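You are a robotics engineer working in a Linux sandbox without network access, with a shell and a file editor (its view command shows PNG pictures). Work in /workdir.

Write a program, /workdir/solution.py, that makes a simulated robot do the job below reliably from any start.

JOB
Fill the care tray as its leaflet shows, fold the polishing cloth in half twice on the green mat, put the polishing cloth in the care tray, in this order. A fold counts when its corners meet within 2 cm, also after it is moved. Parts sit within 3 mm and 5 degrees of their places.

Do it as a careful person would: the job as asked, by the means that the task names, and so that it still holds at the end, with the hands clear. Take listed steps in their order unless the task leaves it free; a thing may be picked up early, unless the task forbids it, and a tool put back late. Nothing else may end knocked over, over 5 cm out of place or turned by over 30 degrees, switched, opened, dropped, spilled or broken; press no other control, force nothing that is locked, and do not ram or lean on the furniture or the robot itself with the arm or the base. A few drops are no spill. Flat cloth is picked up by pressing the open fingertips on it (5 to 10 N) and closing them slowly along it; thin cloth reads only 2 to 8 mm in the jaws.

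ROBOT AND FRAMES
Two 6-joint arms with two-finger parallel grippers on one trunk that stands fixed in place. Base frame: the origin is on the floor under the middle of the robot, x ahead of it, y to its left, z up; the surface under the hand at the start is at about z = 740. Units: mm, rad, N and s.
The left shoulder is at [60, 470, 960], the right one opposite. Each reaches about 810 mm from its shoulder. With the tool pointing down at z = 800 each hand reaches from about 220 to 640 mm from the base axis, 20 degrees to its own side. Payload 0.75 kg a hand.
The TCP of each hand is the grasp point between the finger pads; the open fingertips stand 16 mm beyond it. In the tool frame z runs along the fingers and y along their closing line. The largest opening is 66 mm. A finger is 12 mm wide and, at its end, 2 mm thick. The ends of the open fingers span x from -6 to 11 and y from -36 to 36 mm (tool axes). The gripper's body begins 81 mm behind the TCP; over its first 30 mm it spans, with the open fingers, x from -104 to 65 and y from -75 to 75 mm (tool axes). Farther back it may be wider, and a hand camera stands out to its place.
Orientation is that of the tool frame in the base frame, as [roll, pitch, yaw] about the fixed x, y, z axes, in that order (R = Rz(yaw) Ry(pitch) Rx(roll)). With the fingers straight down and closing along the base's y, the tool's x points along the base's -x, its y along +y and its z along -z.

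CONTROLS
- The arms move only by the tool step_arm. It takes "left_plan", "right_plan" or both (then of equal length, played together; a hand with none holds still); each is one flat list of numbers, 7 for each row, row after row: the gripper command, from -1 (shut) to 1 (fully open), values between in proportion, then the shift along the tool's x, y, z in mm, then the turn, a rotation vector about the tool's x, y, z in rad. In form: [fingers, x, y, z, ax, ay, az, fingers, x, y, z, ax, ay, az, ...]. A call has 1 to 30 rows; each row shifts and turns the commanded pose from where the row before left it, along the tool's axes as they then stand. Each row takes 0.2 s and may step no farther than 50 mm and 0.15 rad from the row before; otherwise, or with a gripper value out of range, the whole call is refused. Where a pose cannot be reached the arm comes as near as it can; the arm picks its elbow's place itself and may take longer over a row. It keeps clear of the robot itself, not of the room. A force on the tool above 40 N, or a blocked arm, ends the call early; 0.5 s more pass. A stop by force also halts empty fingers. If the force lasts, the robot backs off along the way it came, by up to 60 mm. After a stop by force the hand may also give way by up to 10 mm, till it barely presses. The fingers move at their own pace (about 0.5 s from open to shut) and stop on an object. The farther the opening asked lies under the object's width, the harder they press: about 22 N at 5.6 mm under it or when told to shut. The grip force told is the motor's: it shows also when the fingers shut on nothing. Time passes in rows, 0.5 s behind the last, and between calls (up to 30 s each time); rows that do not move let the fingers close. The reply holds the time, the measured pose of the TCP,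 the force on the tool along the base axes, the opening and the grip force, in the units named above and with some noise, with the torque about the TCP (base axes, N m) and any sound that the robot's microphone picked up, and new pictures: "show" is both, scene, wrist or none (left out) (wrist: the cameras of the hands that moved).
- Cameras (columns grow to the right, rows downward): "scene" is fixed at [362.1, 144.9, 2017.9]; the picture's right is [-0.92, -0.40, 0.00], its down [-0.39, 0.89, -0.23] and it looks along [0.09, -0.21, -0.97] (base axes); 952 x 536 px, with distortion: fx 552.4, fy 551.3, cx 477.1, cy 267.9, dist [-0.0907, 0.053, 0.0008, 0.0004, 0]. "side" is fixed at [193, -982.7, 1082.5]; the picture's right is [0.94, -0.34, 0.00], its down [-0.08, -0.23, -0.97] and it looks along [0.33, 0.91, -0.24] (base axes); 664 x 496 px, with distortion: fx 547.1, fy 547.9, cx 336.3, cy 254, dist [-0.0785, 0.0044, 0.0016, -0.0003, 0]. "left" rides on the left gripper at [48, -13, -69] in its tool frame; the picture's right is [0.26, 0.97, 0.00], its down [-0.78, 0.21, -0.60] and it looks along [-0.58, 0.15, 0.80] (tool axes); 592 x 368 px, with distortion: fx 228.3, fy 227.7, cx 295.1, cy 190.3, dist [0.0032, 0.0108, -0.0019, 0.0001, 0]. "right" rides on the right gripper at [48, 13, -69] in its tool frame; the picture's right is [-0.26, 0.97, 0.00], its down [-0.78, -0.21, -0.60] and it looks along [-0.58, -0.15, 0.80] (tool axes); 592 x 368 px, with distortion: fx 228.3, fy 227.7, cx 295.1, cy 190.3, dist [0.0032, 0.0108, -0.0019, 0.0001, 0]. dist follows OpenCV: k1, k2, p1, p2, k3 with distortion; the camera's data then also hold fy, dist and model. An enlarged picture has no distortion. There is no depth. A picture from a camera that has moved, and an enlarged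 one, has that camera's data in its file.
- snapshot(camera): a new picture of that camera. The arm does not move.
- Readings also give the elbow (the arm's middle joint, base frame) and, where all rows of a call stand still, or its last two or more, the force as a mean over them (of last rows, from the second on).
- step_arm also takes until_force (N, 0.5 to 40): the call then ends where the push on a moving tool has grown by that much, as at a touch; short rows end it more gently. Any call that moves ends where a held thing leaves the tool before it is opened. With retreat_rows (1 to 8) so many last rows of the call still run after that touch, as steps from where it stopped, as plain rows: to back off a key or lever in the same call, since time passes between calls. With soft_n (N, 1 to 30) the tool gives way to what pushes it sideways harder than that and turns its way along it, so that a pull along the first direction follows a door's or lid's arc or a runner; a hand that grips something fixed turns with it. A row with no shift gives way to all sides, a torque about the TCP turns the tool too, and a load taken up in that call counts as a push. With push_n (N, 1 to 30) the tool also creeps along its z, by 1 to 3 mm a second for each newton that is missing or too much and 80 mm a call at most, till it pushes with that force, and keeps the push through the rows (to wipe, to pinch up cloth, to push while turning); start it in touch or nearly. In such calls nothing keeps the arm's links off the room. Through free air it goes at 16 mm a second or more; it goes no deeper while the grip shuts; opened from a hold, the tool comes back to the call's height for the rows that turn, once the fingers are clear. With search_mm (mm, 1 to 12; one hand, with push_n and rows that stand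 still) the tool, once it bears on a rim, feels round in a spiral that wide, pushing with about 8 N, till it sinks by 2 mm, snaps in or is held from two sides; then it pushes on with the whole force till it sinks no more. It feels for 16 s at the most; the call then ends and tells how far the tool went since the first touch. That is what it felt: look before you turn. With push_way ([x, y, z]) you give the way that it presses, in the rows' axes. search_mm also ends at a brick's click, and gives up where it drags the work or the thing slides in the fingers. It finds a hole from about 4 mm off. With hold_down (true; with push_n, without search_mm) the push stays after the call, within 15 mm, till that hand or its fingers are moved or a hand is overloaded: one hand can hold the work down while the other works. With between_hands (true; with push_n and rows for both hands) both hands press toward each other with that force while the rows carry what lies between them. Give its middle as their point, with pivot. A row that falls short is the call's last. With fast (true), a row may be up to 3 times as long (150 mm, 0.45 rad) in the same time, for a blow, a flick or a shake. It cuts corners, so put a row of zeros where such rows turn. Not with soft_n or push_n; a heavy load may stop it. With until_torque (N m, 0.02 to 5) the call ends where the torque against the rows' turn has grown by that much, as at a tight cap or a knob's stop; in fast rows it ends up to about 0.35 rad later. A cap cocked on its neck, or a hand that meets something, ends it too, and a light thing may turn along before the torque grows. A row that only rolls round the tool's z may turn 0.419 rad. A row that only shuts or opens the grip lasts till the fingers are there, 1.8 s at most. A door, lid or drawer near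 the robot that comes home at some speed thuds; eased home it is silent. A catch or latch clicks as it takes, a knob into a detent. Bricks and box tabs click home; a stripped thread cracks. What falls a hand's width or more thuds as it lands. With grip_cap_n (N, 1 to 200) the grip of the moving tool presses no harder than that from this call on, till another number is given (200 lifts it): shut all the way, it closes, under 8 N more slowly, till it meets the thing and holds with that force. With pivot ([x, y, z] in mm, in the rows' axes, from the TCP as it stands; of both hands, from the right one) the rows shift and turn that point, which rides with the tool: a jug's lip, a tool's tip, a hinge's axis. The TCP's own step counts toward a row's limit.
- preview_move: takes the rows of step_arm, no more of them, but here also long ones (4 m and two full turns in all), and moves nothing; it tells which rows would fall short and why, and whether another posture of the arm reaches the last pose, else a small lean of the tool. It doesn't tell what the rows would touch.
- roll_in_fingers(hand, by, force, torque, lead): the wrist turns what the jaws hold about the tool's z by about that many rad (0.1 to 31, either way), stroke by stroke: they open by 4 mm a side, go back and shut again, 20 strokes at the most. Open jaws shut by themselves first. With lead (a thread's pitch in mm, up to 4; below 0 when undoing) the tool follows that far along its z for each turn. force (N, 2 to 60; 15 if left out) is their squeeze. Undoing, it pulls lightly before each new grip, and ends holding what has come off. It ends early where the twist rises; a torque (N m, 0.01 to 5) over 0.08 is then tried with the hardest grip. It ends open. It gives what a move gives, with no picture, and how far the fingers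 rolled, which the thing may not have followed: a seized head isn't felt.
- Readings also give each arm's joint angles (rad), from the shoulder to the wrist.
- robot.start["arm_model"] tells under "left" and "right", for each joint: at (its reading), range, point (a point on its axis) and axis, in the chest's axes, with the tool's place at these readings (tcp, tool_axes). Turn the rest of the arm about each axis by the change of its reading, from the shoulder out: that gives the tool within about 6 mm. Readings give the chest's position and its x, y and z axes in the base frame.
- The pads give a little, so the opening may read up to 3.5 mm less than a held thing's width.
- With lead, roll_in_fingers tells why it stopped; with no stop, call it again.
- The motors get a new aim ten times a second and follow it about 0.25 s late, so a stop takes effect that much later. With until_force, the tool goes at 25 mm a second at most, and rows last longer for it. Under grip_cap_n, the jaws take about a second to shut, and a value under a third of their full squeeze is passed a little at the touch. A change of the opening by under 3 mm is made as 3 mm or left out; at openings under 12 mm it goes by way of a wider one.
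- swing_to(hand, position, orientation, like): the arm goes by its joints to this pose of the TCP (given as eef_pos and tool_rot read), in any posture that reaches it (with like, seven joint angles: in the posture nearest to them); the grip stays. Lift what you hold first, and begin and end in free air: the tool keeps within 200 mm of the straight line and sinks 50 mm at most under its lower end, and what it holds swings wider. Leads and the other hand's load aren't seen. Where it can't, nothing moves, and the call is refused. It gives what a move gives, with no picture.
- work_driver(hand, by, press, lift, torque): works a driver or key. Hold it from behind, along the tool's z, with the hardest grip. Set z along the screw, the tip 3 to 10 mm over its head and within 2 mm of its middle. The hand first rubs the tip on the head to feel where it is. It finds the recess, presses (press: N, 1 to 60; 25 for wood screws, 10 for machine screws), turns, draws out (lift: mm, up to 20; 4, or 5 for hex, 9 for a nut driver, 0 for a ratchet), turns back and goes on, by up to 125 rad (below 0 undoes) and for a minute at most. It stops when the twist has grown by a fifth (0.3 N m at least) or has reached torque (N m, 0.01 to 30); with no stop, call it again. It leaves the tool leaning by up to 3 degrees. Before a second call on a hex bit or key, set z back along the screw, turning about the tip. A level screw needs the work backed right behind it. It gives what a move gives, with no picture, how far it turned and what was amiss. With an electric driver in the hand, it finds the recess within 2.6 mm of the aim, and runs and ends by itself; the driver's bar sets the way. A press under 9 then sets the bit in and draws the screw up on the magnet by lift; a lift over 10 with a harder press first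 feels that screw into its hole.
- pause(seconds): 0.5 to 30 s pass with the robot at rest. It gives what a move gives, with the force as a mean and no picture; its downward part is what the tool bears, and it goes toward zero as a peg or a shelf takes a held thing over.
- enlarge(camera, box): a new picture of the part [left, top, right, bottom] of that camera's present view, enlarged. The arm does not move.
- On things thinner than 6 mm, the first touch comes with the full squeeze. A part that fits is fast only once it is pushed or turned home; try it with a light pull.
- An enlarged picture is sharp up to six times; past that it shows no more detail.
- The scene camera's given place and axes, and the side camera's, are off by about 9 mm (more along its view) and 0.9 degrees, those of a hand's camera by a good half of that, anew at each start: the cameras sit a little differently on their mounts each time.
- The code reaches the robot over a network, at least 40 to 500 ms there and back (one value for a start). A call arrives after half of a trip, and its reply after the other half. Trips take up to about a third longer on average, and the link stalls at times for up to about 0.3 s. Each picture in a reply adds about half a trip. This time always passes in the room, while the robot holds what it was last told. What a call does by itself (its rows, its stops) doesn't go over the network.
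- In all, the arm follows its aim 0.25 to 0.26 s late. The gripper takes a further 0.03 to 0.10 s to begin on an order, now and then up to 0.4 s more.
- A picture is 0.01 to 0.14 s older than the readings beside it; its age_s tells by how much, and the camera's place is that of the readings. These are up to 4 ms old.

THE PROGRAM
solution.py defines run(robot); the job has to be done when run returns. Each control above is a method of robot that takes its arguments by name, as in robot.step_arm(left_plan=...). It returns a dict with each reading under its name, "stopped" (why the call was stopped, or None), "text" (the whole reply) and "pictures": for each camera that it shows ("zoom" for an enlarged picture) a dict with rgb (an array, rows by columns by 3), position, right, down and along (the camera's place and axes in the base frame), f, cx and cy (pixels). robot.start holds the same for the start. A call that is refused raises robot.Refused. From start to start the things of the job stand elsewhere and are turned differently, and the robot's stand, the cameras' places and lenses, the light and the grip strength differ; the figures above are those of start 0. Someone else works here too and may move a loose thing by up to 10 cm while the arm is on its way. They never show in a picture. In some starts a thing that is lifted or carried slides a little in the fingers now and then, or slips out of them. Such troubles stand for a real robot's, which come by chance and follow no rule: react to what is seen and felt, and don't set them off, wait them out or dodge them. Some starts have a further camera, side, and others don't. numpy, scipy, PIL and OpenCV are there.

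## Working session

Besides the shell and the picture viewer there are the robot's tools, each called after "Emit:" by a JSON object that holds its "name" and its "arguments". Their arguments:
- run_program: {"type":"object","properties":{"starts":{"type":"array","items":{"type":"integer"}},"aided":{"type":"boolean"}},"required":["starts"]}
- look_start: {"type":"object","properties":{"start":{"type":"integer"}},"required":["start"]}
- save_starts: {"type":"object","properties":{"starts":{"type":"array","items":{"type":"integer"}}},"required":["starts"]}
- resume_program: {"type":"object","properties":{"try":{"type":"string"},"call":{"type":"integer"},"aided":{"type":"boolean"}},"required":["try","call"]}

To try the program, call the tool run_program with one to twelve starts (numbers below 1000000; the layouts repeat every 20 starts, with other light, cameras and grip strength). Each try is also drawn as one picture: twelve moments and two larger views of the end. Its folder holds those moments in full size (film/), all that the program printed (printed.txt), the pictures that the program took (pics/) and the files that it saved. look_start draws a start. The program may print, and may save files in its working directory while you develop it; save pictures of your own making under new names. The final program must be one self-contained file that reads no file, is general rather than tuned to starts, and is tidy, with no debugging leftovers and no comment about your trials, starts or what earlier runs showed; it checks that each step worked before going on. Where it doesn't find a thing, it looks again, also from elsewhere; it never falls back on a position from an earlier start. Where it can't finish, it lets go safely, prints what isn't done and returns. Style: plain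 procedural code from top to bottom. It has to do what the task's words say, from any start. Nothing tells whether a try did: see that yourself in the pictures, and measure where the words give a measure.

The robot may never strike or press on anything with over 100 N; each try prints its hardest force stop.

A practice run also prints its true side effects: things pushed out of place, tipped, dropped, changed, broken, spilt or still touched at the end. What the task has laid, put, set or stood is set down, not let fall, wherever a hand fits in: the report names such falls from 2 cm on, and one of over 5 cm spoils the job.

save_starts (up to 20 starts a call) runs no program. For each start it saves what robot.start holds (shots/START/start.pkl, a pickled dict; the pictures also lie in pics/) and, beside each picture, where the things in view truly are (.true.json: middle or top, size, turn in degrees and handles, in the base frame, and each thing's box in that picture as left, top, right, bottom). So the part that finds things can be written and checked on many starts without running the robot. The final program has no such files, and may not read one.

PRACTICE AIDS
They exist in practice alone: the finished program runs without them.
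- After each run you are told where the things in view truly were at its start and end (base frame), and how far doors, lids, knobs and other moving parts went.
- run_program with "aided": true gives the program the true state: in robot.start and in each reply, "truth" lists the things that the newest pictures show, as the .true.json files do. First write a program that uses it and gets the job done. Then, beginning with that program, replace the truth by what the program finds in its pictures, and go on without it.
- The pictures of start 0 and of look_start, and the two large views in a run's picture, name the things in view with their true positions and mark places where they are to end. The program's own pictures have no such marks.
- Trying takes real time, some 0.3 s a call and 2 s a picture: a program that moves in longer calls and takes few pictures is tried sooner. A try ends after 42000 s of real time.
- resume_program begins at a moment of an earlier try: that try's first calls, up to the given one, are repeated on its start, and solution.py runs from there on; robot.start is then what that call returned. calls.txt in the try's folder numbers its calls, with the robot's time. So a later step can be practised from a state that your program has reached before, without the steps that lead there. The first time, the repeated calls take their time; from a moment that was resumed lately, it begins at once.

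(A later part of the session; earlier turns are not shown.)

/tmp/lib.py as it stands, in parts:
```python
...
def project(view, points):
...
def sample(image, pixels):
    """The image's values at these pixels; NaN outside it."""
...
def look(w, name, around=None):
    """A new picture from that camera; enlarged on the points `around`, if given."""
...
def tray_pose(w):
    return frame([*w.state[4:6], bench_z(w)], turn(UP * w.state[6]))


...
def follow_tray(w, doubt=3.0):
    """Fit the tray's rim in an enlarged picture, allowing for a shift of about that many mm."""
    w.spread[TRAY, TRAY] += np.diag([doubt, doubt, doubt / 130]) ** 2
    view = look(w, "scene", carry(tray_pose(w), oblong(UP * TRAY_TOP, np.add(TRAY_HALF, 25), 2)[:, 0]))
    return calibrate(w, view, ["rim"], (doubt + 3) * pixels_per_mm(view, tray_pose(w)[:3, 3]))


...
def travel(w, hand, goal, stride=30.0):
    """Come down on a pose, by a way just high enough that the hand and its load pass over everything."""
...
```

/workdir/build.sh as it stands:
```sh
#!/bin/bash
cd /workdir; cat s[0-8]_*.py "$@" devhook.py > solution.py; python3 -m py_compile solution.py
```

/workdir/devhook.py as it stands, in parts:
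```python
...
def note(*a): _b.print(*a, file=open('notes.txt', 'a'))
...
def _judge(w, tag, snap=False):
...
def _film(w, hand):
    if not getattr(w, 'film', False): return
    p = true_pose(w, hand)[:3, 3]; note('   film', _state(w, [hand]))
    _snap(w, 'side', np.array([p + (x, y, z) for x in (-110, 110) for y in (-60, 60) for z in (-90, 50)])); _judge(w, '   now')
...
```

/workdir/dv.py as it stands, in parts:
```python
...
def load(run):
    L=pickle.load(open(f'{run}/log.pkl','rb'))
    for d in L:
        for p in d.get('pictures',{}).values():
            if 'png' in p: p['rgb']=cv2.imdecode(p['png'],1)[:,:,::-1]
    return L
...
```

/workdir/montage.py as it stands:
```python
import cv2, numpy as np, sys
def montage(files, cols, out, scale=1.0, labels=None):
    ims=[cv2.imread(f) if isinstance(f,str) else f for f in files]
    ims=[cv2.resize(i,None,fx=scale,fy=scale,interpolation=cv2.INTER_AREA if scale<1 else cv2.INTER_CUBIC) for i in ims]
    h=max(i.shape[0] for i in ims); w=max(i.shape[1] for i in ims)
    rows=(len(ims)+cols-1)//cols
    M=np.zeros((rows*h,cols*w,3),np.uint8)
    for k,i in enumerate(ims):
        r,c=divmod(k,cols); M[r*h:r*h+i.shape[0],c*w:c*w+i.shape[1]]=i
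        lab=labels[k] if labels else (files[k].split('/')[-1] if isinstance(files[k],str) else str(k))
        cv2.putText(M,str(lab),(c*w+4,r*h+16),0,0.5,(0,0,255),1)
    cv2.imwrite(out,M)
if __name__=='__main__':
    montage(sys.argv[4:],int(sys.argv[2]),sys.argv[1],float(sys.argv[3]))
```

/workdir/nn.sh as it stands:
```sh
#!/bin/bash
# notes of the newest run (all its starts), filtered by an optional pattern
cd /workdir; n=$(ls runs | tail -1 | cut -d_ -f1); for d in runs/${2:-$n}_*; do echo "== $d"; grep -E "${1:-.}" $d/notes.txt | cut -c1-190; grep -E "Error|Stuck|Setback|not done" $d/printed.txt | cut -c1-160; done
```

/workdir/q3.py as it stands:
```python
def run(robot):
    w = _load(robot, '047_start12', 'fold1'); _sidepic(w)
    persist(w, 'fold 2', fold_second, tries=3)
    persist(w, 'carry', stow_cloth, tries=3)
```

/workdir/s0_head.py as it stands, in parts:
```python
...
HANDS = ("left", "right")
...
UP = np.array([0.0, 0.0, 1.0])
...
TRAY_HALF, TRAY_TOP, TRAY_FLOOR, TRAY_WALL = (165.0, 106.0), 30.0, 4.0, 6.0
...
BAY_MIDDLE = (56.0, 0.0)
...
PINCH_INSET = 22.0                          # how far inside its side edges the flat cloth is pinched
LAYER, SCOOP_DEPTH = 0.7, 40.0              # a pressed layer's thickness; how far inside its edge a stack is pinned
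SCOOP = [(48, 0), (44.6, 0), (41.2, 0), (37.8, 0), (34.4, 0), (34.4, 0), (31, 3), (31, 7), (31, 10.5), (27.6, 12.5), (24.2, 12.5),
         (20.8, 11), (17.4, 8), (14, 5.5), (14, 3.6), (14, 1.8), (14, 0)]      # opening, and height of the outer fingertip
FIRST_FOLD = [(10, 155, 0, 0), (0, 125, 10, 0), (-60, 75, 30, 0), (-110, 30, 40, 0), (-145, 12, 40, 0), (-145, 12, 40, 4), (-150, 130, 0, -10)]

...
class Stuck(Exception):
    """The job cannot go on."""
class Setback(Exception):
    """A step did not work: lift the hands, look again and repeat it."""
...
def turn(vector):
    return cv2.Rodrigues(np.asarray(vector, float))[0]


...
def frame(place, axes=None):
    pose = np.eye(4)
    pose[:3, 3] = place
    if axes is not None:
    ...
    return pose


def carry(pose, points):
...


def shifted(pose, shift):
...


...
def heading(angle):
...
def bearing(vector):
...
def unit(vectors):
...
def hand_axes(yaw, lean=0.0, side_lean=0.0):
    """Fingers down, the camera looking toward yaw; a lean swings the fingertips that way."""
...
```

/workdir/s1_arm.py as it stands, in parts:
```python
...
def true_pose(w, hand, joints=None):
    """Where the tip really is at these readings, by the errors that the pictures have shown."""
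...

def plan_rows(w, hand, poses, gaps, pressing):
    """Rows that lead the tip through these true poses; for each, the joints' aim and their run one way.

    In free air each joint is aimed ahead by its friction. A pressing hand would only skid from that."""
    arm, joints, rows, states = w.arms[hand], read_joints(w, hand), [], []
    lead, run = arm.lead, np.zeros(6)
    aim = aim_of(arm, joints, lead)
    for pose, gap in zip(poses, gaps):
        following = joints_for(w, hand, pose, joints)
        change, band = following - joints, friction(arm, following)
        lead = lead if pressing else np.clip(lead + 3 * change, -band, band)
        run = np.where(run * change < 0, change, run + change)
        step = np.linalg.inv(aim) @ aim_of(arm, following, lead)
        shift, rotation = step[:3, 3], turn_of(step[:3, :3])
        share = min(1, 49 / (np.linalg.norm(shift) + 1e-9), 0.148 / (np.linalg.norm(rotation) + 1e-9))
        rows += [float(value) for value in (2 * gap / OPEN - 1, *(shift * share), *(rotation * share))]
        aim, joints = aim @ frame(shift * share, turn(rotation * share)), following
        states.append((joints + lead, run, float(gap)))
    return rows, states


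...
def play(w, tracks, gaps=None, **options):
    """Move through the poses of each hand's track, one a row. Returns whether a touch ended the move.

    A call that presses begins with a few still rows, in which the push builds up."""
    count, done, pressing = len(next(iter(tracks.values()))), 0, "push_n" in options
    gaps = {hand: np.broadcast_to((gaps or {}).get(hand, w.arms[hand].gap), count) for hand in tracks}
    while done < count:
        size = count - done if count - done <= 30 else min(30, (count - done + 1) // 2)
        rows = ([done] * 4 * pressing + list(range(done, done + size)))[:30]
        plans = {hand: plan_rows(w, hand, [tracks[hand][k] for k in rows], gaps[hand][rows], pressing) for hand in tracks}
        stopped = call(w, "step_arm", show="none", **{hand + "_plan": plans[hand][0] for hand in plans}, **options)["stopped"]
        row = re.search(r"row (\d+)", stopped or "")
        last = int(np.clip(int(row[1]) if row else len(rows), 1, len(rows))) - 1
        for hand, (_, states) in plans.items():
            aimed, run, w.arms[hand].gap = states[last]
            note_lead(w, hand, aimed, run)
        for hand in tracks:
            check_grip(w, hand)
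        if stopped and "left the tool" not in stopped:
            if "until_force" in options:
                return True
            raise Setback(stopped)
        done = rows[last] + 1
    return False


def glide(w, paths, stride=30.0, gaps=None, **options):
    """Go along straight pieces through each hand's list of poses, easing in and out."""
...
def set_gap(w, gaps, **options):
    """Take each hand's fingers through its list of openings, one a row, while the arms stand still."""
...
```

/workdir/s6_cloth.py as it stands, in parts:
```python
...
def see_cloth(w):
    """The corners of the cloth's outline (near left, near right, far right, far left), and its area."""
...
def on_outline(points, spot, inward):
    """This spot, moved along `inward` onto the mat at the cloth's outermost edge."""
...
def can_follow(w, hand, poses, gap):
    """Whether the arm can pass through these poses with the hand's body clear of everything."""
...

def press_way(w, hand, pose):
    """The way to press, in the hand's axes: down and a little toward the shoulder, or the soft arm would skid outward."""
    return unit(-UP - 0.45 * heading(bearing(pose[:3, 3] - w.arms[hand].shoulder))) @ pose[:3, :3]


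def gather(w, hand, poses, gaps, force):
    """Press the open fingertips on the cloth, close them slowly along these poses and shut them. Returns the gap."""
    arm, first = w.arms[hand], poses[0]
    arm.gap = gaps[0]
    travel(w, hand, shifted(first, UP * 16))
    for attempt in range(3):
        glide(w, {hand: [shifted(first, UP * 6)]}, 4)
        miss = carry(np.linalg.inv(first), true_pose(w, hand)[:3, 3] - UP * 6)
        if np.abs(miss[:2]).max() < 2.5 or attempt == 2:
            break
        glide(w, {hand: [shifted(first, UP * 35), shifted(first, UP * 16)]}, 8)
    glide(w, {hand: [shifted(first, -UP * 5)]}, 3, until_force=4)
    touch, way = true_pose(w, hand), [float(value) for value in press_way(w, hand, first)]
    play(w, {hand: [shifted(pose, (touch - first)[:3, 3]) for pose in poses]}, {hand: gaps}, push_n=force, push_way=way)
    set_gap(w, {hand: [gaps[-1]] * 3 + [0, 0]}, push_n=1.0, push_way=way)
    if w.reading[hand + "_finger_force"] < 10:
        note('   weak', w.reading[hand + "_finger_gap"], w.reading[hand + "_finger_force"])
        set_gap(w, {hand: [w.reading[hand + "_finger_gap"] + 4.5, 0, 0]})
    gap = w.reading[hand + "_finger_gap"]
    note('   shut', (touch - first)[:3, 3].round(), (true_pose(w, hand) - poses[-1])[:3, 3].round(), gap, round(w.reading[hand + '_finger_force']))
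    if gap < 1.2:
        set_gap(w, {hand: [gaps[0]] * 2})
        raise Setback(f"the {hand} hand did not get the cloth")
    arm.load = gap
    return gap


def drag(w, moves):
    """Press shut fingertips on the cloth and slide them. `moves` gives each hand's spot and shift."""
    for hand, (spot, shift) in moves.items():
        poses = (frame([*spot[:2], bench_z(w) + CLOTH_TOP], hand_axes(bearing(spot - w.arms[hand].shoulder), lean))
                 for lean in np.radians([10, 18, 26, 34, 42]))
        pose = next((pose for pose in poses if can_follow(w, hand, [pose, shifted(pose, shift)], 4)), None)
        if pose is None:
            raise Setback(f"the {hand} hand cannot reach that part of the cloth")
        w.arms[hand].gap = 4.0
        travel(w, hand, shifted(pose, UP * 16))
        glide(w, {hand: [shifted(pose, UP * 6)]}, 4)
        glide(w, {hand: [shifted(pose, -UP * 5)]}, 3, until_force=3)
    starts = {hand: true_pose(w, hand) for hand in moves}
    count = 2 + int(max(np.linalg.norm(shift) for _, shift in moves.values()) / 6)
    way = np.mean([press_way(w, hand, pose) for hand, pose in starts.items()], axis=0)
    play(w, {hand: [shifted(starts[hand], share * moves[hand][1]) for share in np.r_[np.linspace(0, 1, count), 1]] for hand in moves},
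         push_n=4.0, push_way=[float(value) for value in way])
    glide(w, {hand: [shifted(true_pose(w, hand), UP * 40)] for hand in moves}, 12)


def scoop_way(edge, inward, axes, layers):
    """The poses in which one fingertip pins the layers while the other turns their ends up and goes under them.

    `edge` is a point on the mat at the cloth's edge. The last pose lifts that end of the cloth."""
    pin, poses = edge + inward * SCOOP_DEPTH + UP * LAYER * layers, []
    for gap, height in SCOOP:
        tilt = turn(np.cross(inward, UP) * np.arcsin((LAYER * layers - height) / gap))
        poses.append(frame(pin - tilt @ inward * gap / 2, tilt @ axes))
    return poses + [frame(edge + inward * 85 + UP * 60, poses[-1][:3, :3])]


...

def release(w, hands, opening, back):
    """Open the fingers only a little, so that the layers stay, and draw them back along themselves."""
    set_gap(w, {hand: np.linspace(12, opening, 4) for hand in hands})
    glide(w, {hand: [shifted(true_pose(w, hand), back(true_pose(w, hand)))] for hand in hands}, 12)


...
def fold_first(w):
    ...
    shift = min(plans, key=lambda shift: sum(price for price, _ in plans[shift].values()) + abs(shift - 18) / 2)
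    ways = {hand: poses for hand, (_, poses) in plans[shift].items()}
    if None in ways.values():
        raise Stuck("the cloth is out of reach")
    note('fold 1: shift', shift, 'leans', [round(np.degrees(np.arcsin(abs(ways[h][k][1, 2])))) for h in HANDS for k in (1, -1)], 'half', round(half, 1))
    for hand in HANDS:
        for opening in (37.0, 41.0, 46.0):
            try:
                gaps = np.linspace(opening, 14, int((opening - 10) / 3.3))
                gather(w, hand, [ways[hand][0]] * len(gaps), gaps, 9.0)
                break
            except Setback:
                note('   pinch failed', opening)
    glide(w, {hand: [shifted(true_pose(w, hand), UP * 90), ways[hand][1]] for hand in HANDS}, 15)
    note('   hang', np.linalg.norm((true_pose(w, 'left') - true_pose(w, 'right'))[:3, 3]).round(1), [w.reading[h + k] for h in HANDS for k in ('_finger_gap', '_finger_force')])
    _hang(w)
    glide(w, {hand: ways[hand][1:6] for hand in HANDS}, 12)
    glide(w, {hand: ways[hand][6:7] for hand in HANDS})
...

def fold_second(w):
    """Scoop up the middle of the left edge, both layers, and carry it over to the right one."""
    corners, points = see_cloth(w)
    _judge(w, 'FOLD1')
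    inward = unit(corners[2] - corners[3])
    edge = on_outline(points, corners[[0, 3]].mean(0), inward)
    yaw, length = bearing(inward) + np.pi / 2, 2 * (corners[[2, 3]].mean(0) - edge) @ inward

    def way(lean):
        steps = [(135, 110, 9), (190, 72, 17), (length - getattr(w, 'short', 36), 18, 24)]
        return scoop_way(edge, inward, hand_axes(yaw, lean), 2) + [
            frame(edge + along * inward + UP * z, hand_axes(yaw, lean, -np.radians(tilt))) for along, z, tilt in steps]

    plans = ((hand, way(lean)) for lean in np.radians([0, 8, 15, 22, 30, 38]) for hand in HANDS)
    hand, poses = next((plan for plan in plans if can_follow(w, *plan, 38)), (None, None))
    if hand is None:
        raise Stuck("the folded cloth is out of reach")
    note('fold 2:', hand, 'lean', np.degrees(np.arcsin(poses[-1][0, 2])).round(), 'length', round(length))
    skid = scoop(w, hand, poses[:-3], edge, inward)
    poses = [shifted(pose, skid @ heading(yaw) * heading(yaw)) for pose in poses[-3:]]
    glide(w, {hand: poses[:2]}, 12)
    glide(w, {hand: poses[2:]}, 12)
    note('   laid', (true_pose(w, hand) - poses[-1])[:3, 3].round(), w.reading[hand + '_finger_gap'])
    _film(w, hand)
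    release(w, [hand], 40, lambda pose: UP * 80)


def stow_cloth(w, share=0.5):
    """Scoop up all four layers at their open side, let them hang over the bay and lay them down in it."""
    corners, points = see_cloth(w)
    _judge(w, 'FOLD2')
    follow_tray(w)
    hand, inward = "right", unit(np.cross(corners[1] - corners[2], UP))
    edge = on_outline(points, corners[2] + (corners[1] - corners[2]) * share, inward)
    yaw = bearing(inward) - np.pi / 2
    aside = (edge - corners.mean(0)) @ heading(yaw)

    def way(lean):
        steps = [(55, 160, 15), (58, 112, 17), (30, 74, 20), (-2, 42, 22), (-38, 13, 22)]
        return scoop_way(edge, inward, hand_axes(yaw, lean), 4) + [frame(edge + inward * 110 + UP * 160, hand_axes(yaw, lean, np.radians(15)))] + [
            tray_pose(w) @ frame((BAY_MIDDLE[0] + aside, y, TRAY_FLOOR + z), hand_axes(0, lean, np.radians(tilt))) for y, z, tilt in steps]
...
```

View /workdir/v/a.png

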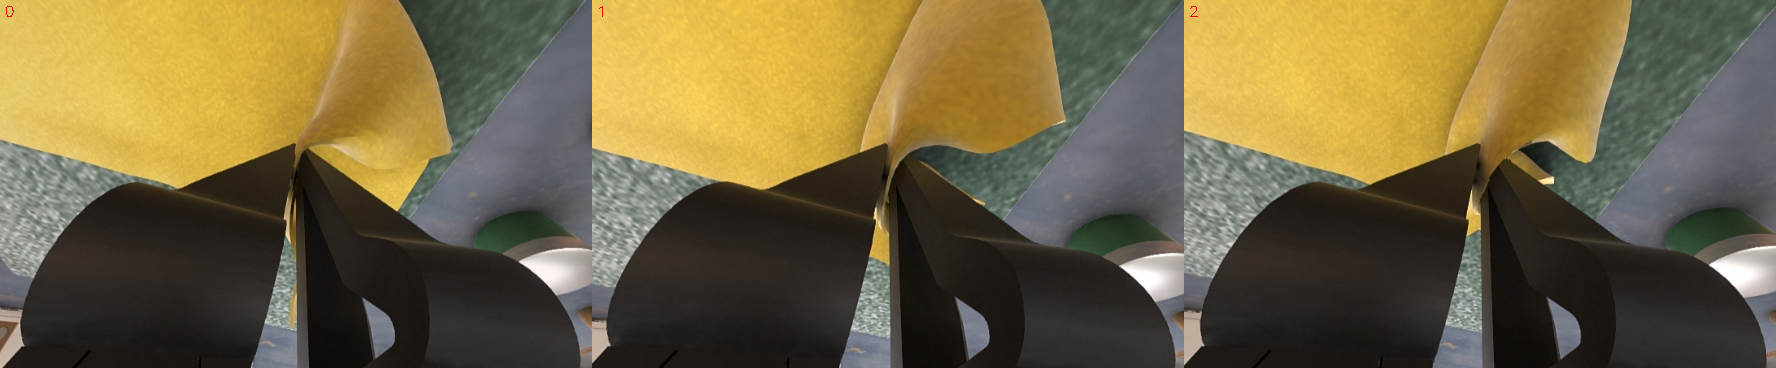

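```bash
cd /workdir && sed -n 1,202p s4_parts_eye.py
```

```text
# ---------------------------------------------------------------- seeing the parts
# A part's pose has its origin in the middle of its foot and z along its height.

def shape_of(name):
    return STAND if name == "stand" else PARTS[name]


def distance_to(name, pose, points):
    """Roughly how far these points lie outside that thing; below zero inside it."""
    shape, local = shape_of(name), (points - pose[:3, 3]) @ pose[:3, :3]
    height = local[..., 2]
    if "box" in shape:
        aside = (np.abs(local[..., :2]) - shape["box"]).max(-1)
    else:
        levels = np.array([piece[1:] for piece in shape["stack"]], float)
        aside = np.hypot(local[..., 0], local[..., 1]) - np.interp(height, levels[:, :2].ravel(), levels[:, 2:].ravel())
    return np.maximum(aside, np.maximum(-height, height - shape["height"]))


def pieces_of(name):
    """The thing as convex pieces: the colour and the corners of each."""
    shape = shape_of(name)
    if "box" in shape:
        (x, y), z = shape["box"], shape["height"]
        return [(shape["colour"], np.array([(i * x, j * y, k * z) for i in (-1, 1) for j in (-1, 1) for k in (0, 1)], float))]
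    return [(colour, np.vstack([ring(UP * low, lower, 16)[:, 0], ring(UP * high, upper, 16)[:, 0]]))
            for colour, low, high, lower, upper in shape["stack"]]


def own_outline(name, eye):
    """The edges and the limbs of a thing in its own frame, for a camera at `eye` in that frame."""
    shape, lines = shape_of(name), []
    if "box" in shape:
        corners = pieces_of(name)[0][1]
        for a, b in [(a, b) for a in range(8) for b in range(a) if a ^ b in (1, 2, 4)]:
            middle = (corners[a] + corners[b]) / 2
            lines.append(straight(corners[a], corners[b], unit(corners.mean(0) - middle),
                                  int(np.linalg.norm(corners[a] - corners[b]) / 3) + 2))
        return np.vstack(lines)
    below, was_facing = None, eye[2] < 0
    for colour, low, high, lower, upper in shape["stack"] + [(None, shape["height"], None, 0, 0)]:
        rim = ring(UP * low, max(lower, below[1]) if below else lower, 16 + int(shape["width"]))
        if colour:
            limb = (lower + (upper - lower) / (high - low) * (eye[2] - low)) / np.hypot(eye[0], eye[1])
            facing = -rim[:, 2] @ heading(bearing(eye)) > limb
            for sign in (-1, 1) if abs(limb) < 0.98 else ():
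                outward = heading(bearing(eye) + sign * np.arccos(limb))
                lines.append(straight(UP * low + lower * outward, UP * high + upper * outward, -outward, int((high - low) / 3)))
        else:
            facing = np.full(len(rim), eye[2] > low)
        lines.append(rim[(facing != was_facing) | facing & bool(colour and below and below[0] != colour)])
        below, was_facing = (colour, upper), facing
    return np.vstack(lines)


def visible_outline(w, view, name, pose):
    """Those rows of the thing's own outline that neither it, the tray nor another known thing covers."""
    eye = view.pose[:3, 3]
    outline = own_outline(name, carry(np.linalg.inv(pose), eye))
    points = carry(pose, outline[:, 0])
    rays = points[:, None] + unit(eye - points)[:, None] * np.r_[1:12, 12:130:3][:, None]
    in_tray = carry(np.linalg.inv(tray_pose(w)), points)
    sunk = (np.abs(in_tray[:, :2]) < TRAY_HALF).all(1) & (in_tray[:, 0] < INSERT_END) & (in_tray[:, 2] < INSERT_TOP - 1.5)
    free = (distance_to(name, pose, rays).min(1) > -0.25) & ~sunk
    for other, place in w.parts.items():
        if other != name:
            free &= distance_to(other, place, rays).min(1) > 1
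    return outline[free]


def pixels_per_mm(view, points):
    return view.focal[0] / np.maximum(20, (points - view.pose[:3, 3]) @ view.pose[:3, 2])


def fit_part(w, view, name, guess, spread, reach):
    """Fit a part's edges in a picture. `spread` holds, as columns, the twists by which it may be off.

    Bright or rounded things look a little larger or smaller than they are, so their swell is fitted too.
    Returns the pose and the share of its visible edges that were found where that pose has them."""
    pose, amounts = guess, np.zeros(spread.shape[1] + 1)

    def placed(outline):
        return carry_outline(pose, outline - 0.25 * amounts[-1] * outline[:, 2:] * [[1], [0], [0]])

    for width in reaches(reach * pixels_per_mm(view, guess[:3, 3])):
        outline = visible_outline(w, view, name, pose)
        if len(outline) < 10:
            return pose, 0.0
        pixels, normals, found, visible = find_edges(view, view.tint, placed(outline), width, 0.07)
        outline, pixels, normals = (rows[found & visible] for rows in (outline, pixels, normals))
        for scale in (width, width / 2, width / 3):
            points, _, inward = np.moveaxis(placed(outline), 1, 0)
            slopes, misses = edge_slopes(view, points, normals), ((pixels - project(view, points)) * normals).sum(1)
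            slopes = np.c_[twist_slopes(slopes, points, pose[:3, 3]) @ spread, -0.25 * (slopes * inward).sum(1)]
            amounts = amounts + robust_step(slopes, misses, max(scale, 1), np.eye(len(amounts)), amounts)[0]
            pose = nudged(guess, spread @ amounts[:-1])
    return pose, (np.abs(misses) < 0.6 + 0.4 * pixels_per_mm(view, points)).sum() / max(25, visible.sum())


def on_the_level(shift, swing=0.4):
    """The spread of a thing that may have shifted and turned on a level top."""
    return np.diag([shift, shift, 0.3, 0.002, 0.002, swing])


def learn_cast(w, view):
    """Take the mat's margin as that camera's measure of colour."""
    margin = carry(mat_pose(w), oblong(UP * MAT_TOP, np.subtract(MAT_HALF, 8), 60)[:, 0])
    tints = sample(np.where(view.hidden[..., None], np.float32(np.nan), view.tint), project(view, margin))
    w.casts[view.name] = np.nanmedian(tints, axis=0)


def likeness(w, view, colour):
    """How much each pixel looks like that colour, from 0 to 1."""
    if colour not in view.likeness:
        middle, width = COLOURS[colour]
        away = (((view.tint - w.casts[view.name] - middle) / width) ** 2).sum(-1)
        view.likeness[colour] = (np.exp(-away ** 2 / 40) * ~view.hidden).astype(np.float32)
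    return view.likeness[colour]


def paint(view, name, pose):
    """Weights for each of the thing's colours, high on it and negative just around it, and their top left pixel."""
    pieces, level = pieces_of(name), carry(np.linalg.inv(pose), view.pose[:3, 3])[2]
    pieces.sort(key=lambda piece: -abs(piece[1][:, 2].mean() - level))
    hulls = [project(view, carry(pose, corners)) for _, corners in pieces]
    margin = int(4 * pixels_per_mm(view, pose[:3, 3])) + 1
    corner = np.vstack(hulls).min(0).astype(int) - margin
    labels = np.zeros((np.vstack(hulls).max(0).astype(int) + margin + 1 - corner)[::-1], np.uint8)
    colours = sorted({colour for colour, _ in pieces})
    for (colour, _), hull in zip(pieces, hulls):
        cv2.fillConvexPoly(labels, cv2.convexHull((hull - corner).round().astype(np.int32)), 1 + colours.index(colour))
    outside, weights, total = ndimage.distance_transform_edt(labels == 0) > margin / 4, {}, 1e-9
    for index, colour in enumerate(colours, 1):
        inside = labels == index
        if colour in COLOURS and inside.any():
            around, size = outside & (ndimage.distance_transform_edt(~inside) < margin), np.sqrt(inside.sum())
            weights[colour] = inside / size - around * size / max(around.sum(), 2.5 * size * margin)
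            total += size
    return {colour: (weight / total).astype(np.float32) for colour, weight in weights.items()}, corner


def point_under(view, pixel, height):
    """The point at that height which an enlarged picture shows at this pixel."""
    ray = view.pose[:3, :3] @ np.r_[(pixel - view.centre) / view.focal, 1]
    return view.pose[:3, 3] + ray * (height - view.pose[2, 3]) / ray[2]


def match_colours(w, view, name, pose, reach):
    """Slide the thing's colours over the picture, up to `reach` mm from this pose: the best score and pose."""
    weights, corner = paint(view, name, pose)
    reach, scores = int(reach * pixels_per_mm(view, pose[:3, 3])), 0
    for colour, weight in weights.items():
        window = cv2.warpAffine(likeness(w, view, colour), np.c_[np.eye(2), reach - corner],
                                tuple(int(size + 2 * reach) for size in weight.shape[::-1]))
        scores = scores + cv2.matchTemplate(window, weight, cv2.TM_CCORR)
    shift = np.array(np.unravel_index(scores.argmax(), scores.shape)[::-1]) - reach
    middle = carry(pose, UP * 0.6 * shape_of(name)["height"])
    return scores.max(), shifted(pose, point_under(view, project(view, middle) + shift, middle[2]) - middle)


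def ground_under(w, point):
    """The point of the bench, mat or tray that lies under this one."""
    on_mat, in_tray = (carry(np.linalg.inv(pose), point)[:2] for pose in (mat_pose(w), tray_pose(w)))
    height = CLOTH_TOP if (np.abs(on_mat) < MAT_HALF).all() else 0
    if (np.abs(in_tray) < TRAY_HALF).all():
        height = INSERT_TOP if in_tray[0] < INSERT_END else TRAY_FLOOR
    return np.array([point[0], point[1], bench_z(w) + height])


def standing(name, spot):
    return [frame(spot, turn(UP * yaw)) for yaw in ANY_TURN[:12 if "box" in shape_of(name) else 1]]


def lying(name, spot):
    shape = PARTS[name]
    rests = zip((0, np.pi / 2), shape["box"]) if "box" in shape else [(0, shape["width"] / 2)]
    return [frame(spot + UP * rise, turn(UP * yaw) @ turn([0, -np.pi / 2, 0]) @ turn(UP * roll)) @ frame(UP * -shape["height"] / 2)
            for roll, rise in rests for yaw in ANY_TURN]


def middle_of(name, pose):
    return carry(pose, UP * shape_of(name)["height"] / 2)


def search(w, view, name, guesses, reach):
    """A score of at most 1 and the likeliest pose of the thing within `reach` mm of one of these guesses.

    Places where a hand has missed it before score less."""
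    rough = sorted((match_colours(w, view, name, pose, reach) for pose in guesses), key=lambda found: -found[0])
    best, tried = (0.0, None), []
    for _, pose in rough:
        middle = middle_of(name, pose)
        taken = any(distance_to(other, place, middle) < 2 for other, place in w.parts.items() if other != name)
        if len(tried) < 10 and not taken and sum(np.linalg.norm(middle - other) < 30 for other in tried) < 3:
            tried.append(middle)
            pose, edges = fit_part(w, view, name, match_colours(w, view, name, pose, 10)[1], on_the_level(3), 3)
            score = np.sqrt(max(0, match_colours(w, view, name, pose, 0)[0]) * edges)
            score *= 0.6 ** sum(missed == name and np.linalg.norm(place - middle) < 15 for missed, place in w.misses)
            best = max(best, (score, pose), key=lambda found: found[0])
    return best
```

```bash
cd /workdir && python3 - <<'EOF'
s=open('s6_cloth.py').read()
a=s.index("def gather"); b=s.index("def drag"); c=s.index("def scoop_way"); d=s.index("def release"); e=s.index("def fold_second")
gather='''def land(w, hand, pose, opening):
    """Bring the open fingertips down on this pose till they touch."""
    w.arms[hand].gap = opening
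    travel(w, hand, shifted(pose, UP * 18))
    for attempt in range(3):
        glide(w, {hand: [shifted(pose, UP * 7)]}, 4)
        miss = carry(np.linalg.inv(pose), true_pose(w, hand)[:3, 3] - UP * 7)
        if np.abs(miss[:2]).max() < 2.5 or attempt == 2:
            break
        glide(w, {hand: [shifted(pose, UP * 35), shifted(pose, UP * 18)]}, 8)
    glide(w, {hand: [shifted(pose, -UP * 5)]}, 3, until_force=4)


def shut_on_cloth(w, hand):
    """Ease the push, so that the fingers can slide, and shut them."""
    arm = w.arms[hand]
    set_gap(w, {hand: [arm.gap] * 3 + [0, 0]}, **pressing(w, hand, 1.0))
    if w.reading[hand + "_finger_force"] < 10:
        note('   weak', w.reading[hand + "_finger_gap"], w.reading[hand + "_finger_force"])
        set_gap(w, {hand: [w.reading[hand + "_finger_gap"] + 4.5, 0, 0]})
    note('   shut', w.reading[hand + "_finger_gap"], round(w.reading[hand + '_finger_force']))
    if w.reading[hand + "_finger_gap"] < 1.2:
        set_gap(w, {hand: [30, 30]})
        raise Setback(f"the {hand} hand did not get the cloth")
    arm.load = w.reading[hand + "_finger_gap"]


def pinch(w, hand, pose, opening):
    """Press the open fingertips on flat cloth and close them slowly along it."""
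    land(w, hand, pose, opening)
    gaps = np.linspace(opening, 14, int((opening - 10) / 3.3))
    play(w, {hand: [true_pose(w, hand)] * len(gaps)}, {hand: gaps}, **pressing(w, hand, 9.0))
    shut_on_cloth(w, hand)


'''
scoop='''def fingertips(w, hand, inward):
    """The outer and the inner fingertip."""
    tips = carry(true_pose(w, hand), [(0, side * w.reading[hand + "_finger_gap"] / 2, 0) for side in (1, -1)])
    return tips[np.argsort(tips @ inward)]


def rocked(pin, inward, axes, gap, climb):
    """The pose with the inner fingertip at `pin`, and by `climb` higher than the outer one."""
    tilt = turn(np.cross(inward, UP) * np.arcsin(climb / gap))
    return frame(pin - tilt @ inward * gap / 2, tilt @ axes)


def rock(w, hand, inward, steps, force):
    """While pressing, go through these steps: the opening, and the heights of the outer and the inner tip."""
    outer, inner = fingertips(w, hand, inward)
    level = turn(np.cross(UP, inward) * np.arcsin(unit(inner - outer)[2])) @ true_pose(w, hand)[:3, :3]
    steps = [(w.arms[hand].gap, outer[2], inner[2])] + steps
    track = [rocked(np.r_[inner[:2], high], inward, level, gap, high - low) for gap, low, high in steps]
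    play(w, {hand: track}, {hand: [gap for gap, _, _ in steps]}, **pressing(w, hand, force))
    return fingertips(w, hand, inward)[:, 2]


def scoop_way(edge, inward, axes, layers):
    """The first, the most tilted and the last pose of a scoop at this point of the cloth's edge."""
    pin = edge + inward * (JOG[0] - 8) + UP * LAYER * layers
    return [rocked(pin, inward, axes, gap, LAYER * layers - height) for gap, height in ((JOG[0], 2.5), TURN_UP[-7], TURN_UP[-1])]


def scoop(w, hand, first, inward, layers):
    """Take all layers at their edge, as one turns pages.

    The outer fingertip first pushes them even. Then the inner one pins them, while the outer one,
    a hair above the mat, bends their ends, turns them up and goes under them."""
    land(w, hand, first, JOG[0])
    top = fingertips(w, hand, inward)[1, 2] - 0.2
    floor = top - LAYER * layers
    u0 = fingertips(w, hand, inward)[0] @ inward
    where = lambda tag: note('  ', tag, (fingertips(w, hand, inward) @ inward - u0 - 8).round(1), (fingertips(w, hand, inward)[:, 2] - floor).round(1), w.reading[hand + '_force'])
    floor, inner = rock(w, hand, inward, [(JOG[0], floor, top)] + [(gap, floor, top + 2.5) for gap in JOG + JOG[-1:]], 3.0)
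    where(f'jog thick {top - floor:.1f}')
    for _ in range(3):
        outer, inner = rock(w, hand, inward, [(JOG[-1], floor + 0.4, top)], 7.0)
        where('level')
        if inner - outer < top - floor - 0.15:
            break
    rock(w, hand, inward, [(gap, outer + height, inner) for gap, height in getattr(w, 'turn_up', TURN_UP)], 7.0)
    where('up')
    shut_on_cloth(w, hand)


def mat_shows(w, camera, spots):
    """Whether the bare mat is seen at most of these spots."""
    view = look(w, camera)
    tints = sample(cv2.blur(view.tint, (3, 3)), project(view, spots))
    green = (np.linalg.norm((tints - w.casts[camera])[:, 1:], axis=1) < 0.13) & (sample(view.hidden, project(view, spots)) == 0)
    note('   mat shows', camera, green.mean().round(2))
    return green.mean() > 0.4


def lift_edge(w, hand, edge, inward, way):
    """Lift the scooped edge along this way. If a layer stays on the mat, lay the others back on it."""
    grip = true_pose(w, hand)
    glide(w, {hand: [shifted(grip, UP * 15 + inward * 4)]}, 8)
    glide(w, {hand: way}, 12)
    spots = np.array([edge + inward * along + heading(w.state[3]) * aside for along in range(24, 50, 3) for aside in range(-10, 51, 3)])
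    note('   lifted', w.reading[hand + '_finger_gap'], round(w.reading[hand + '_finger_force']))
    _film(w, hand)
    if not (mat_shows(w, hand, spots) | mat_shows(w, "scene", spots)) or getattr(w, 'trial', 0):
        glide(w, {hand: way[-2::-1] + [shifted(grip, UP * 6 - inward * 6)]}, 10)
        release(w, [hand], 32, lambda pose: UP * 80)
        raise Setback("a layer of the cloth stayed on the mat")


'''
tail='''def fold_second(w):
    """Scoop up the middle of the left edge, both layers, and carry it over to the right one."""
    corners, points = see_cloth(w)
    _judge(w, 'FOLD1')
    inward = unit(corners[2] - corners[3])
    edge = on_outline(points, corners[[0, 3]].mean(0), inward)
    yaw, length = bearing(inward) + np.pi / 2, 2 * (corners[[2, 3]].mean(0) - edge) @ inward

    def way(lean):
        steps = [(80, 60, 6), (135, 105, 10), (190, 72, 17), (length - getattr(w, 'short', 36), 18, 24)]
        return scoop_way(edge, inward, hand_axes(yaw, lean), 2) + [
            frame(edge + along * inward + UP * z, hand_axes(yaw, lean, -np.radians(tilt))) for along, z, tilt in steps]

    plans = ((hand, way(lean)) for lean in np.radians([0, 8, 15, 22, 30, 38]) for hand in HANDS)
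    hand, poses = next((plan for plan in plans if can_follow(w, *plan, 40)), (None, None))
    if hand is None:
        raise Stuck("the folded cloth is out of reach")
    note('fold 2:', hand, 'lean', np.degrees(np.arcsin(poses[-1][0, 2])).round(), 'length', round(length))
    scoop(w, hand, poses[0], inward, 2)
    skid = (true_pose(w, hand) - poses[2])[:3, 3]
    note('   skid', skid.round())
    poses = [shifted(pose, skid @ heading(yaw) * heading(yaw)) for pose in poses[3:]]
    lift_edge(w, hand, edge, inward, poses[:2])
    glide(w, {hand: poses[2:]}, 12)
    note('   laid', (true_pose(w, hand) - poses[-1])[:3, 3].round(), w.reading[hand + '_finger_gap'])
    _film(w, hand)
    release(w, [hand], 40, lambda pose: UP * 80)


def stow_cloth(w, share=0.5):
    """Scoop up all four layers at their open side, let them hang over the bay and lay them down in it."""
    corners, points = see_cloth(w)
    _judge(w, 'FOLD2')
    follow_tray(w)
    hand, inward = "right", unit(np.cross(corners[1] - corners[2], UP))
    edge = on_outline(points, corners[2] + (corners[1] - corners[2]) * share, inward)
    yaw = bearing(inward) - np.pi / 2
    aside = (edge - corners.mean(0)) @ heading(yaw)

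    def way(lean):
        lifts = [(80, 60, 12), (130, 120, 15), (130, 160, 15)]
        steps = [(55, 160, 15), (58, 112, 17), (30, 74, 20), (-2, 42, 22), (-38, 13, 22)]
        return scoop_way(edge, inward, hand_axes(yaw, lean), 4) + [
            frame(edge + along * inward + UP * z, hand_axes(yaw, lean, np.radians(tilt))) for along, z, tilt in lifts] + [
            tray_pose(w) @ frame((BAY_MIDDLE[0] + aside, y, TRAY_FLOOR + z), hand_axes(0, lean, np.radians(tilt))) for y, z, tilt in steps]

    poses = next((poses for poses in map(way, np.radians([0, 8, 15, 22, 30, 38])) if can_follow(w, hand, poses, 30)), None)
    if poses is None:
        raise Stuck("the folded cloth is out of reach")
    note('carry:', share, 'lean', np.degrees(np.arcsin(poses[-1][0, 2])).round())
    scoop(w, hand, poses[0], inward, 4)
    lift_edge(w, hand, edge, inward, poses[3:5])
    glide(w, {hand: poses[5:7]}, 20)
    note('   over', w.reading[hand + '_finger_gap'])
    glide(w, {hand: poses[7:]}, 10); _film(w, hand)
    release(w, [hand], 32, lambda pose: -60 * pose[:3, 2])
    see_cloth(w)
    _judge(w, 'BAY')
'''
mid=s[d:e].replace("""gaps = np.linspace(opening, 14, int((opening - 10) / 3.3))
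                gather(w, hand, [ways[hand][0]] * len(gaps), gaps, 9.0)""","pinch(w, hand, ways[hand][0], opening)")
head=s[:a]
p=head.index("def press_way")
head=head[:p]+'''def pressing(w, hand, force):
    """The options for pressing down, and a little toward the shoulder, or the soft arm would skid outward."""
    pose = true_pose(w, hand)
    way = unit(-UP - 0.45 * heading(bearing(pose[:3, 3] - w.arms[hand].shoulder))) @ pose[:3, :3]
    return dict(push_n=force, push_way=[float(value) for value in way])


'''
open('s6_cloth.py','w').write(head+gather+scoop+mid+tail)
open('old_drag.txt','w').write(s[b:c])
h=open('s0_head.py').read()
i=h.index("LAYER, SCOOP_DEPTH"); j=h.index("FIRST_FOLD = ")
h=h[:i]+"""LAYER = 0.7                                 # the thickness of a layer of cloth under a fingertip
JOG = [54.8, 51.1, 47.4, 43.7, 40.0]        # a scoop's openings along the mat; then with the outer tip's heights
TURN_UP = [(36.3, 0), (36.3, 0), (36.3, 2), (36.3, 5), (36.3, 8), (36.3, 11), (32.6, 13), (28.9, 13.5), (25.2, 12.5), (21.5, 10.5),
           (17.8, 7.5), (14.1, 5), (14.1, 3.2), (14.1, 1.5), (14.1, 0)]
"""+h[j:]
open('s0_head.py','w').write(h)
EOF
sed -i 's/    count, done, pressing = len(next(iter(tracks.values()))), 0, "push_n" in options/    count, done, presses = len(next(iter(tracks.values()))), 0, "push_n" in options/; s/\[done\] \* 4 \* pressing/[done] * 4 * presses/; s/gaps\[hand\]\[rows\], pressing)/gaps[hand][rows], presses)/; s/def plan_rows(w, hand, poses, gaps, pressing)/def plan_rows(w, hand, poses, gaps, presses)/; s/lead = lead if pressing else/lead = lead if presses else/' s1_arm.py
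./build.sh q3.py
```

```text
(no output)
```

Emit:
{"name": "resume_program", "arguments": {"try": "047_start12", "call": 72, "aided": true}}

```text
start 12: the program ran to its end; ended at 309 s after 62 calls; force stops 0; side effects: none; picture: runs/057_start12/film.png
truly, at the start (base frame, mm): polish tin middle [421.0, 244.0, 758.0], turned 155.0 degrees; oil bottle middle [331.0, 229.0, 784.0], turned -67.0 degrees; wax brush middle [479.0, 377.0, 781.0], turned -111.0 degrees; beech touch up pen middle [500.0, 220.0, 792.0], turned -90.0 degrees; white touch up pen middle [500.0, 300.0, 792.0], turned -90.0 degrees; beech filler stick middle [665.0, 277.0, 770.0], turned -81.0 degrees; white filler stick middle [698.0, 192.0, 770.0], turned -148.0 degrees; polishing cloth middle [475.0, -19.0, 744.0], its own corners [[323.0, 108.0, 743.0], [340.0, -169.0, 743.0], [626.0, -137.0, 743.0], [611.0, 118.0, 743.0]], 94% lying open; green mat top [470.0, -15.0, 742.0], turned -90.0 degrees; care tray top [526.0, -320.0, 744.0], turned -90.0 degrees; care tray middle [470.0, -320.0, 755.0], turned -90.0 degrees; small drawer box middle [570.0, 580.0, 762.0], turned -90.0 degrees
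truly, at the end (base frame, mm): polish tin middle [421.0, 244.0, 758.0], turned 155.0 degrees; oil bottle middle [331.0, 229.0, 784.0], turned -67.0 degrees; wax brush middle [479.0, 377.0, 781.0], turned -111.0 degrees; beech touch up pen middle [500.0, 220.0, 792.0], turned -90.0 degrees; white touch up pen middle [500.0, 300.0, 792.0], turned -90.0 degrees; beech filler stick middle [665.0, 277.0, 770.0], turned -81.0 degrees; white filler stick middle [698.0, 192.0, 770.0], turned -148.0 degrees; polishing cloth middle [386.0, 15.0, 746.0], its own corners [[448.0, 156.0, 743.0], [450.0, -132.0, 744.0], [453.0, -120.0, 745.0], [415.0, 129.0, 745.0]], 48% lying open; green mat top [470.0, -15.0, 742.0], turned -90.0 degrees; care tray top [526.0, -320.0, 744.0], turned -90.0 degrees; riser side middle [365.0, -630.0, 780.0], turned 90.0 degrees; riser divider middle [435.0, -630.0, 780.0], turned 90.0 degrees; riser side middle [505.0, -630.0, 780.0], turned 90.0 degrees; care tray middle [470.0, -320.0, 755.0], turned -90.0 degrees
Trying again: a layer of the cloth stayed on the mat
Trying again: a layer of the cloth stayed on the mat
Trying again: a layer of the cloth stayed on the mat
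Traceback (most recent call last):
  File "solution.py", line 1727, in run
    try: _run(lg)
         ~~~~^^^^
  File "solution.py", line 1699, in run
    persist(w, 'fold 2', fold_second, tries=3)
    ~~~~~~~^^^^^^^^^^^^^^^^^^^^^^^^^^^^^^^^^^^
  File "solution.py", line 1431, in persist
    raise Stuck(f"{what} failed {tries} times")
<run_path>.Stuck: fold 2 failed 3 times
cpu 3.3
```

```bash
cd /workdir && ./nn.sh; ./side.sh 4
```

```text
== runs/057_start12
   cloth [[-163, 164], [-159, -123], [-17, -121], [-19, 168]] area 421
FOLD1 gaps 2 3 [0, -1, -2] [-1, -3, -1] top 747.0
fold 2: left lean 0.0 length 287
   jog thick 1.6 [ 2.8 43.6] [0.  3.5] [-0.5, 2.1, 3.2]
   level [ 7.  45.2] [0.2 1.8] [-1.6, 3.7, 1.9]
   level [ 6.2 45.3] [0.1 1.9] [-1.3, 3.6, 10.2]
   level [ 7.7 46.1] [0.3 1.7] [-2.4, 5.2, 10.2]
   up [28.9 42.8] [1.  2.1] [-2.3, 3.6, 15.5]
   shut 2.5 23
   skid [4. 0. 2.]
   lifted 2.5 23
   film l: p[386.2  11.9 840.6] F[-3.6  4.2  0.4] gap 2.5 22.9
   now worst 227 from FR: NR [0, -5, -2] NL [-43, 196, 88] FL [-44, 199, 88] top 867.0
   mat shows left 0.23
   mat shows scene 0.0
SETBACK a layer of the cloth stayed on the mat 22
   cloth [[-141, 168], [-161, -117], [-20, -120], [-21, 167]] area 403
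FOLD1 gaps 33 4 [-31, -11, 0] [0, -4, -2] top 764.0
fold 2: left lean -0.0 length 264
   jog thick 1.8 [ 5.2 46. ] [0.  3.9] [1.1, -0.2, 5.3]
   level [ 5.1 45.3] [0.2 2. ] [-2.4, 4.6, 3.5]
   level [ 7.8 45.6] [0.4 1.9] [-2.3, 2.1, 4.3]
   up [29.2 42.8] [0.3 1.6] [-1.8, 3.4, 14.8]
   shut 3.2 23
   skid [1. 3. 2.]
   lifted 3.2 23
   film l: p[392.4  -0.2 842.2] F[-3.4  5.  -0.3] gap 3.2 22.6
   now worst 204 from FR: NR [-1, -9, -1] NL [-27, 159, 91] FL [-28, 168, 97] top 871.0
   mat shows left 0.29
   mat shows scene 0.01
SETBACK a layer of the cloth stayed on the mat 42
   cloth [[-149, 173], [-160, -112], [-20, -118], [-21, 177]] area 409
FOLD1 gaps 20 9 [-14, -11, -8] [-1, -9, -1] top 760.0
fold 2: left lean -0.0 length 265
   jog thick 1.9 [ 3.7 43.9] [0.  3.4] [0.2, 2.1, 4.7]
   level [ 4.7 44.2] [0.4 2.5] [-2.3, 2.7, 0.8]
   level [ 4.9 44.9] [0.1 2. ] [-2.7, 3.6, 7.8]
   level [ 5.2 44.8] [0.3 1.9] [-2.0, 3.4, 6.6]
   up [29.9 44.6] [2.8 4.3] [-2.6, 3.6, 16.0]
   shut 9.0 21
   skid [ 1. -1.  4.]
   lifted 8.6 21
   film l: p[387.8   7.  842.4] F[-3.2  4.6 -0.3] gap 8.6 20.9
   now worst 280 from FR: NR [-3, -12, -1] NL [-24, 267, -2] FL [-29, 164, 62] top 855.0
   mat shows left 0.2
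   mat shows scene 0.0
SETBACK a layer of the cloth stayed on the mat 63
    raise Stuck(f"{what} failed {tries} times")
<run_path>.Stuck: fold 2 failed 3 times
```

View /workdir/v/a.png

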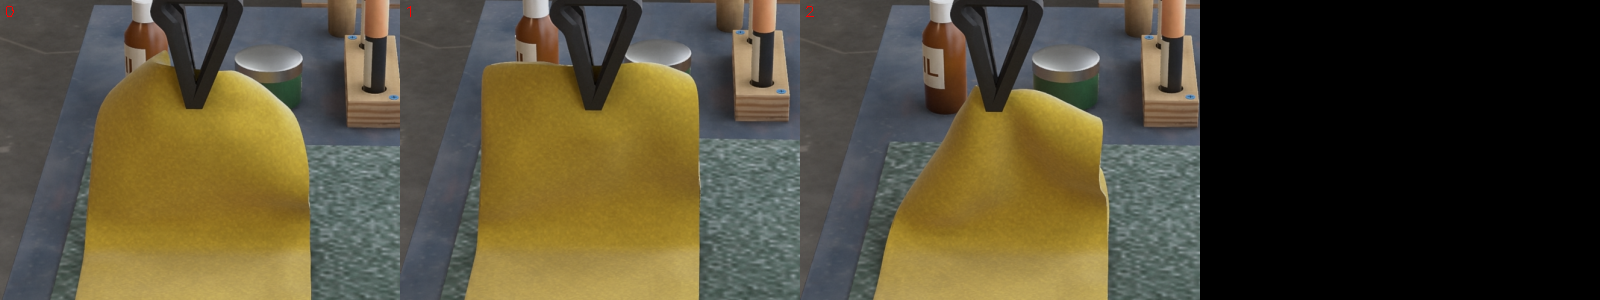

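```bash
cd /workdir && cat > d18.py <<'EOF'
import pickle,cv2,numpy as np,sys
from montage import montage
L=pickle.load(open(f'runs/{sys.argv[1]}/log.pkl','rb'))
ims=[]
for i,(n,kw,r) in enumerate(L):
    if n=='snapshot' and kw['camera']!='scene':
        ims.append(cv2.imdecode(r['pictures'][kw['camera']]['png'],1))
        if L[i+1][0]=='snapshot':
            im=cv2.imdecode(L[i+1][2]['pictures']['scene']['png'],1); ims.append(im[100:468,280:680])
montage([cv2.resize(im,None,fx=.8,fy=.8,interpolation=cv2.INTER_AREA) for im in ims[:8]],4,'v/a.png')
EOF
python3 d18.py 057_start12; python3 -c "
import pickle
print(pickle.load(open('runs/047_start12/ckpt_fold1.pkl','rb'))['casts'])"
```

```text
{'scene': array([ 2.656209  , -0.21489866, -0.10051031], dtype=float32), 'left': array([ 2.948537  , -0.05548117, -0.04991781], dtype=float32), 'right': array([ 2.964384  , -0.0653677 , -0.05547602], dtype=float32)}
```

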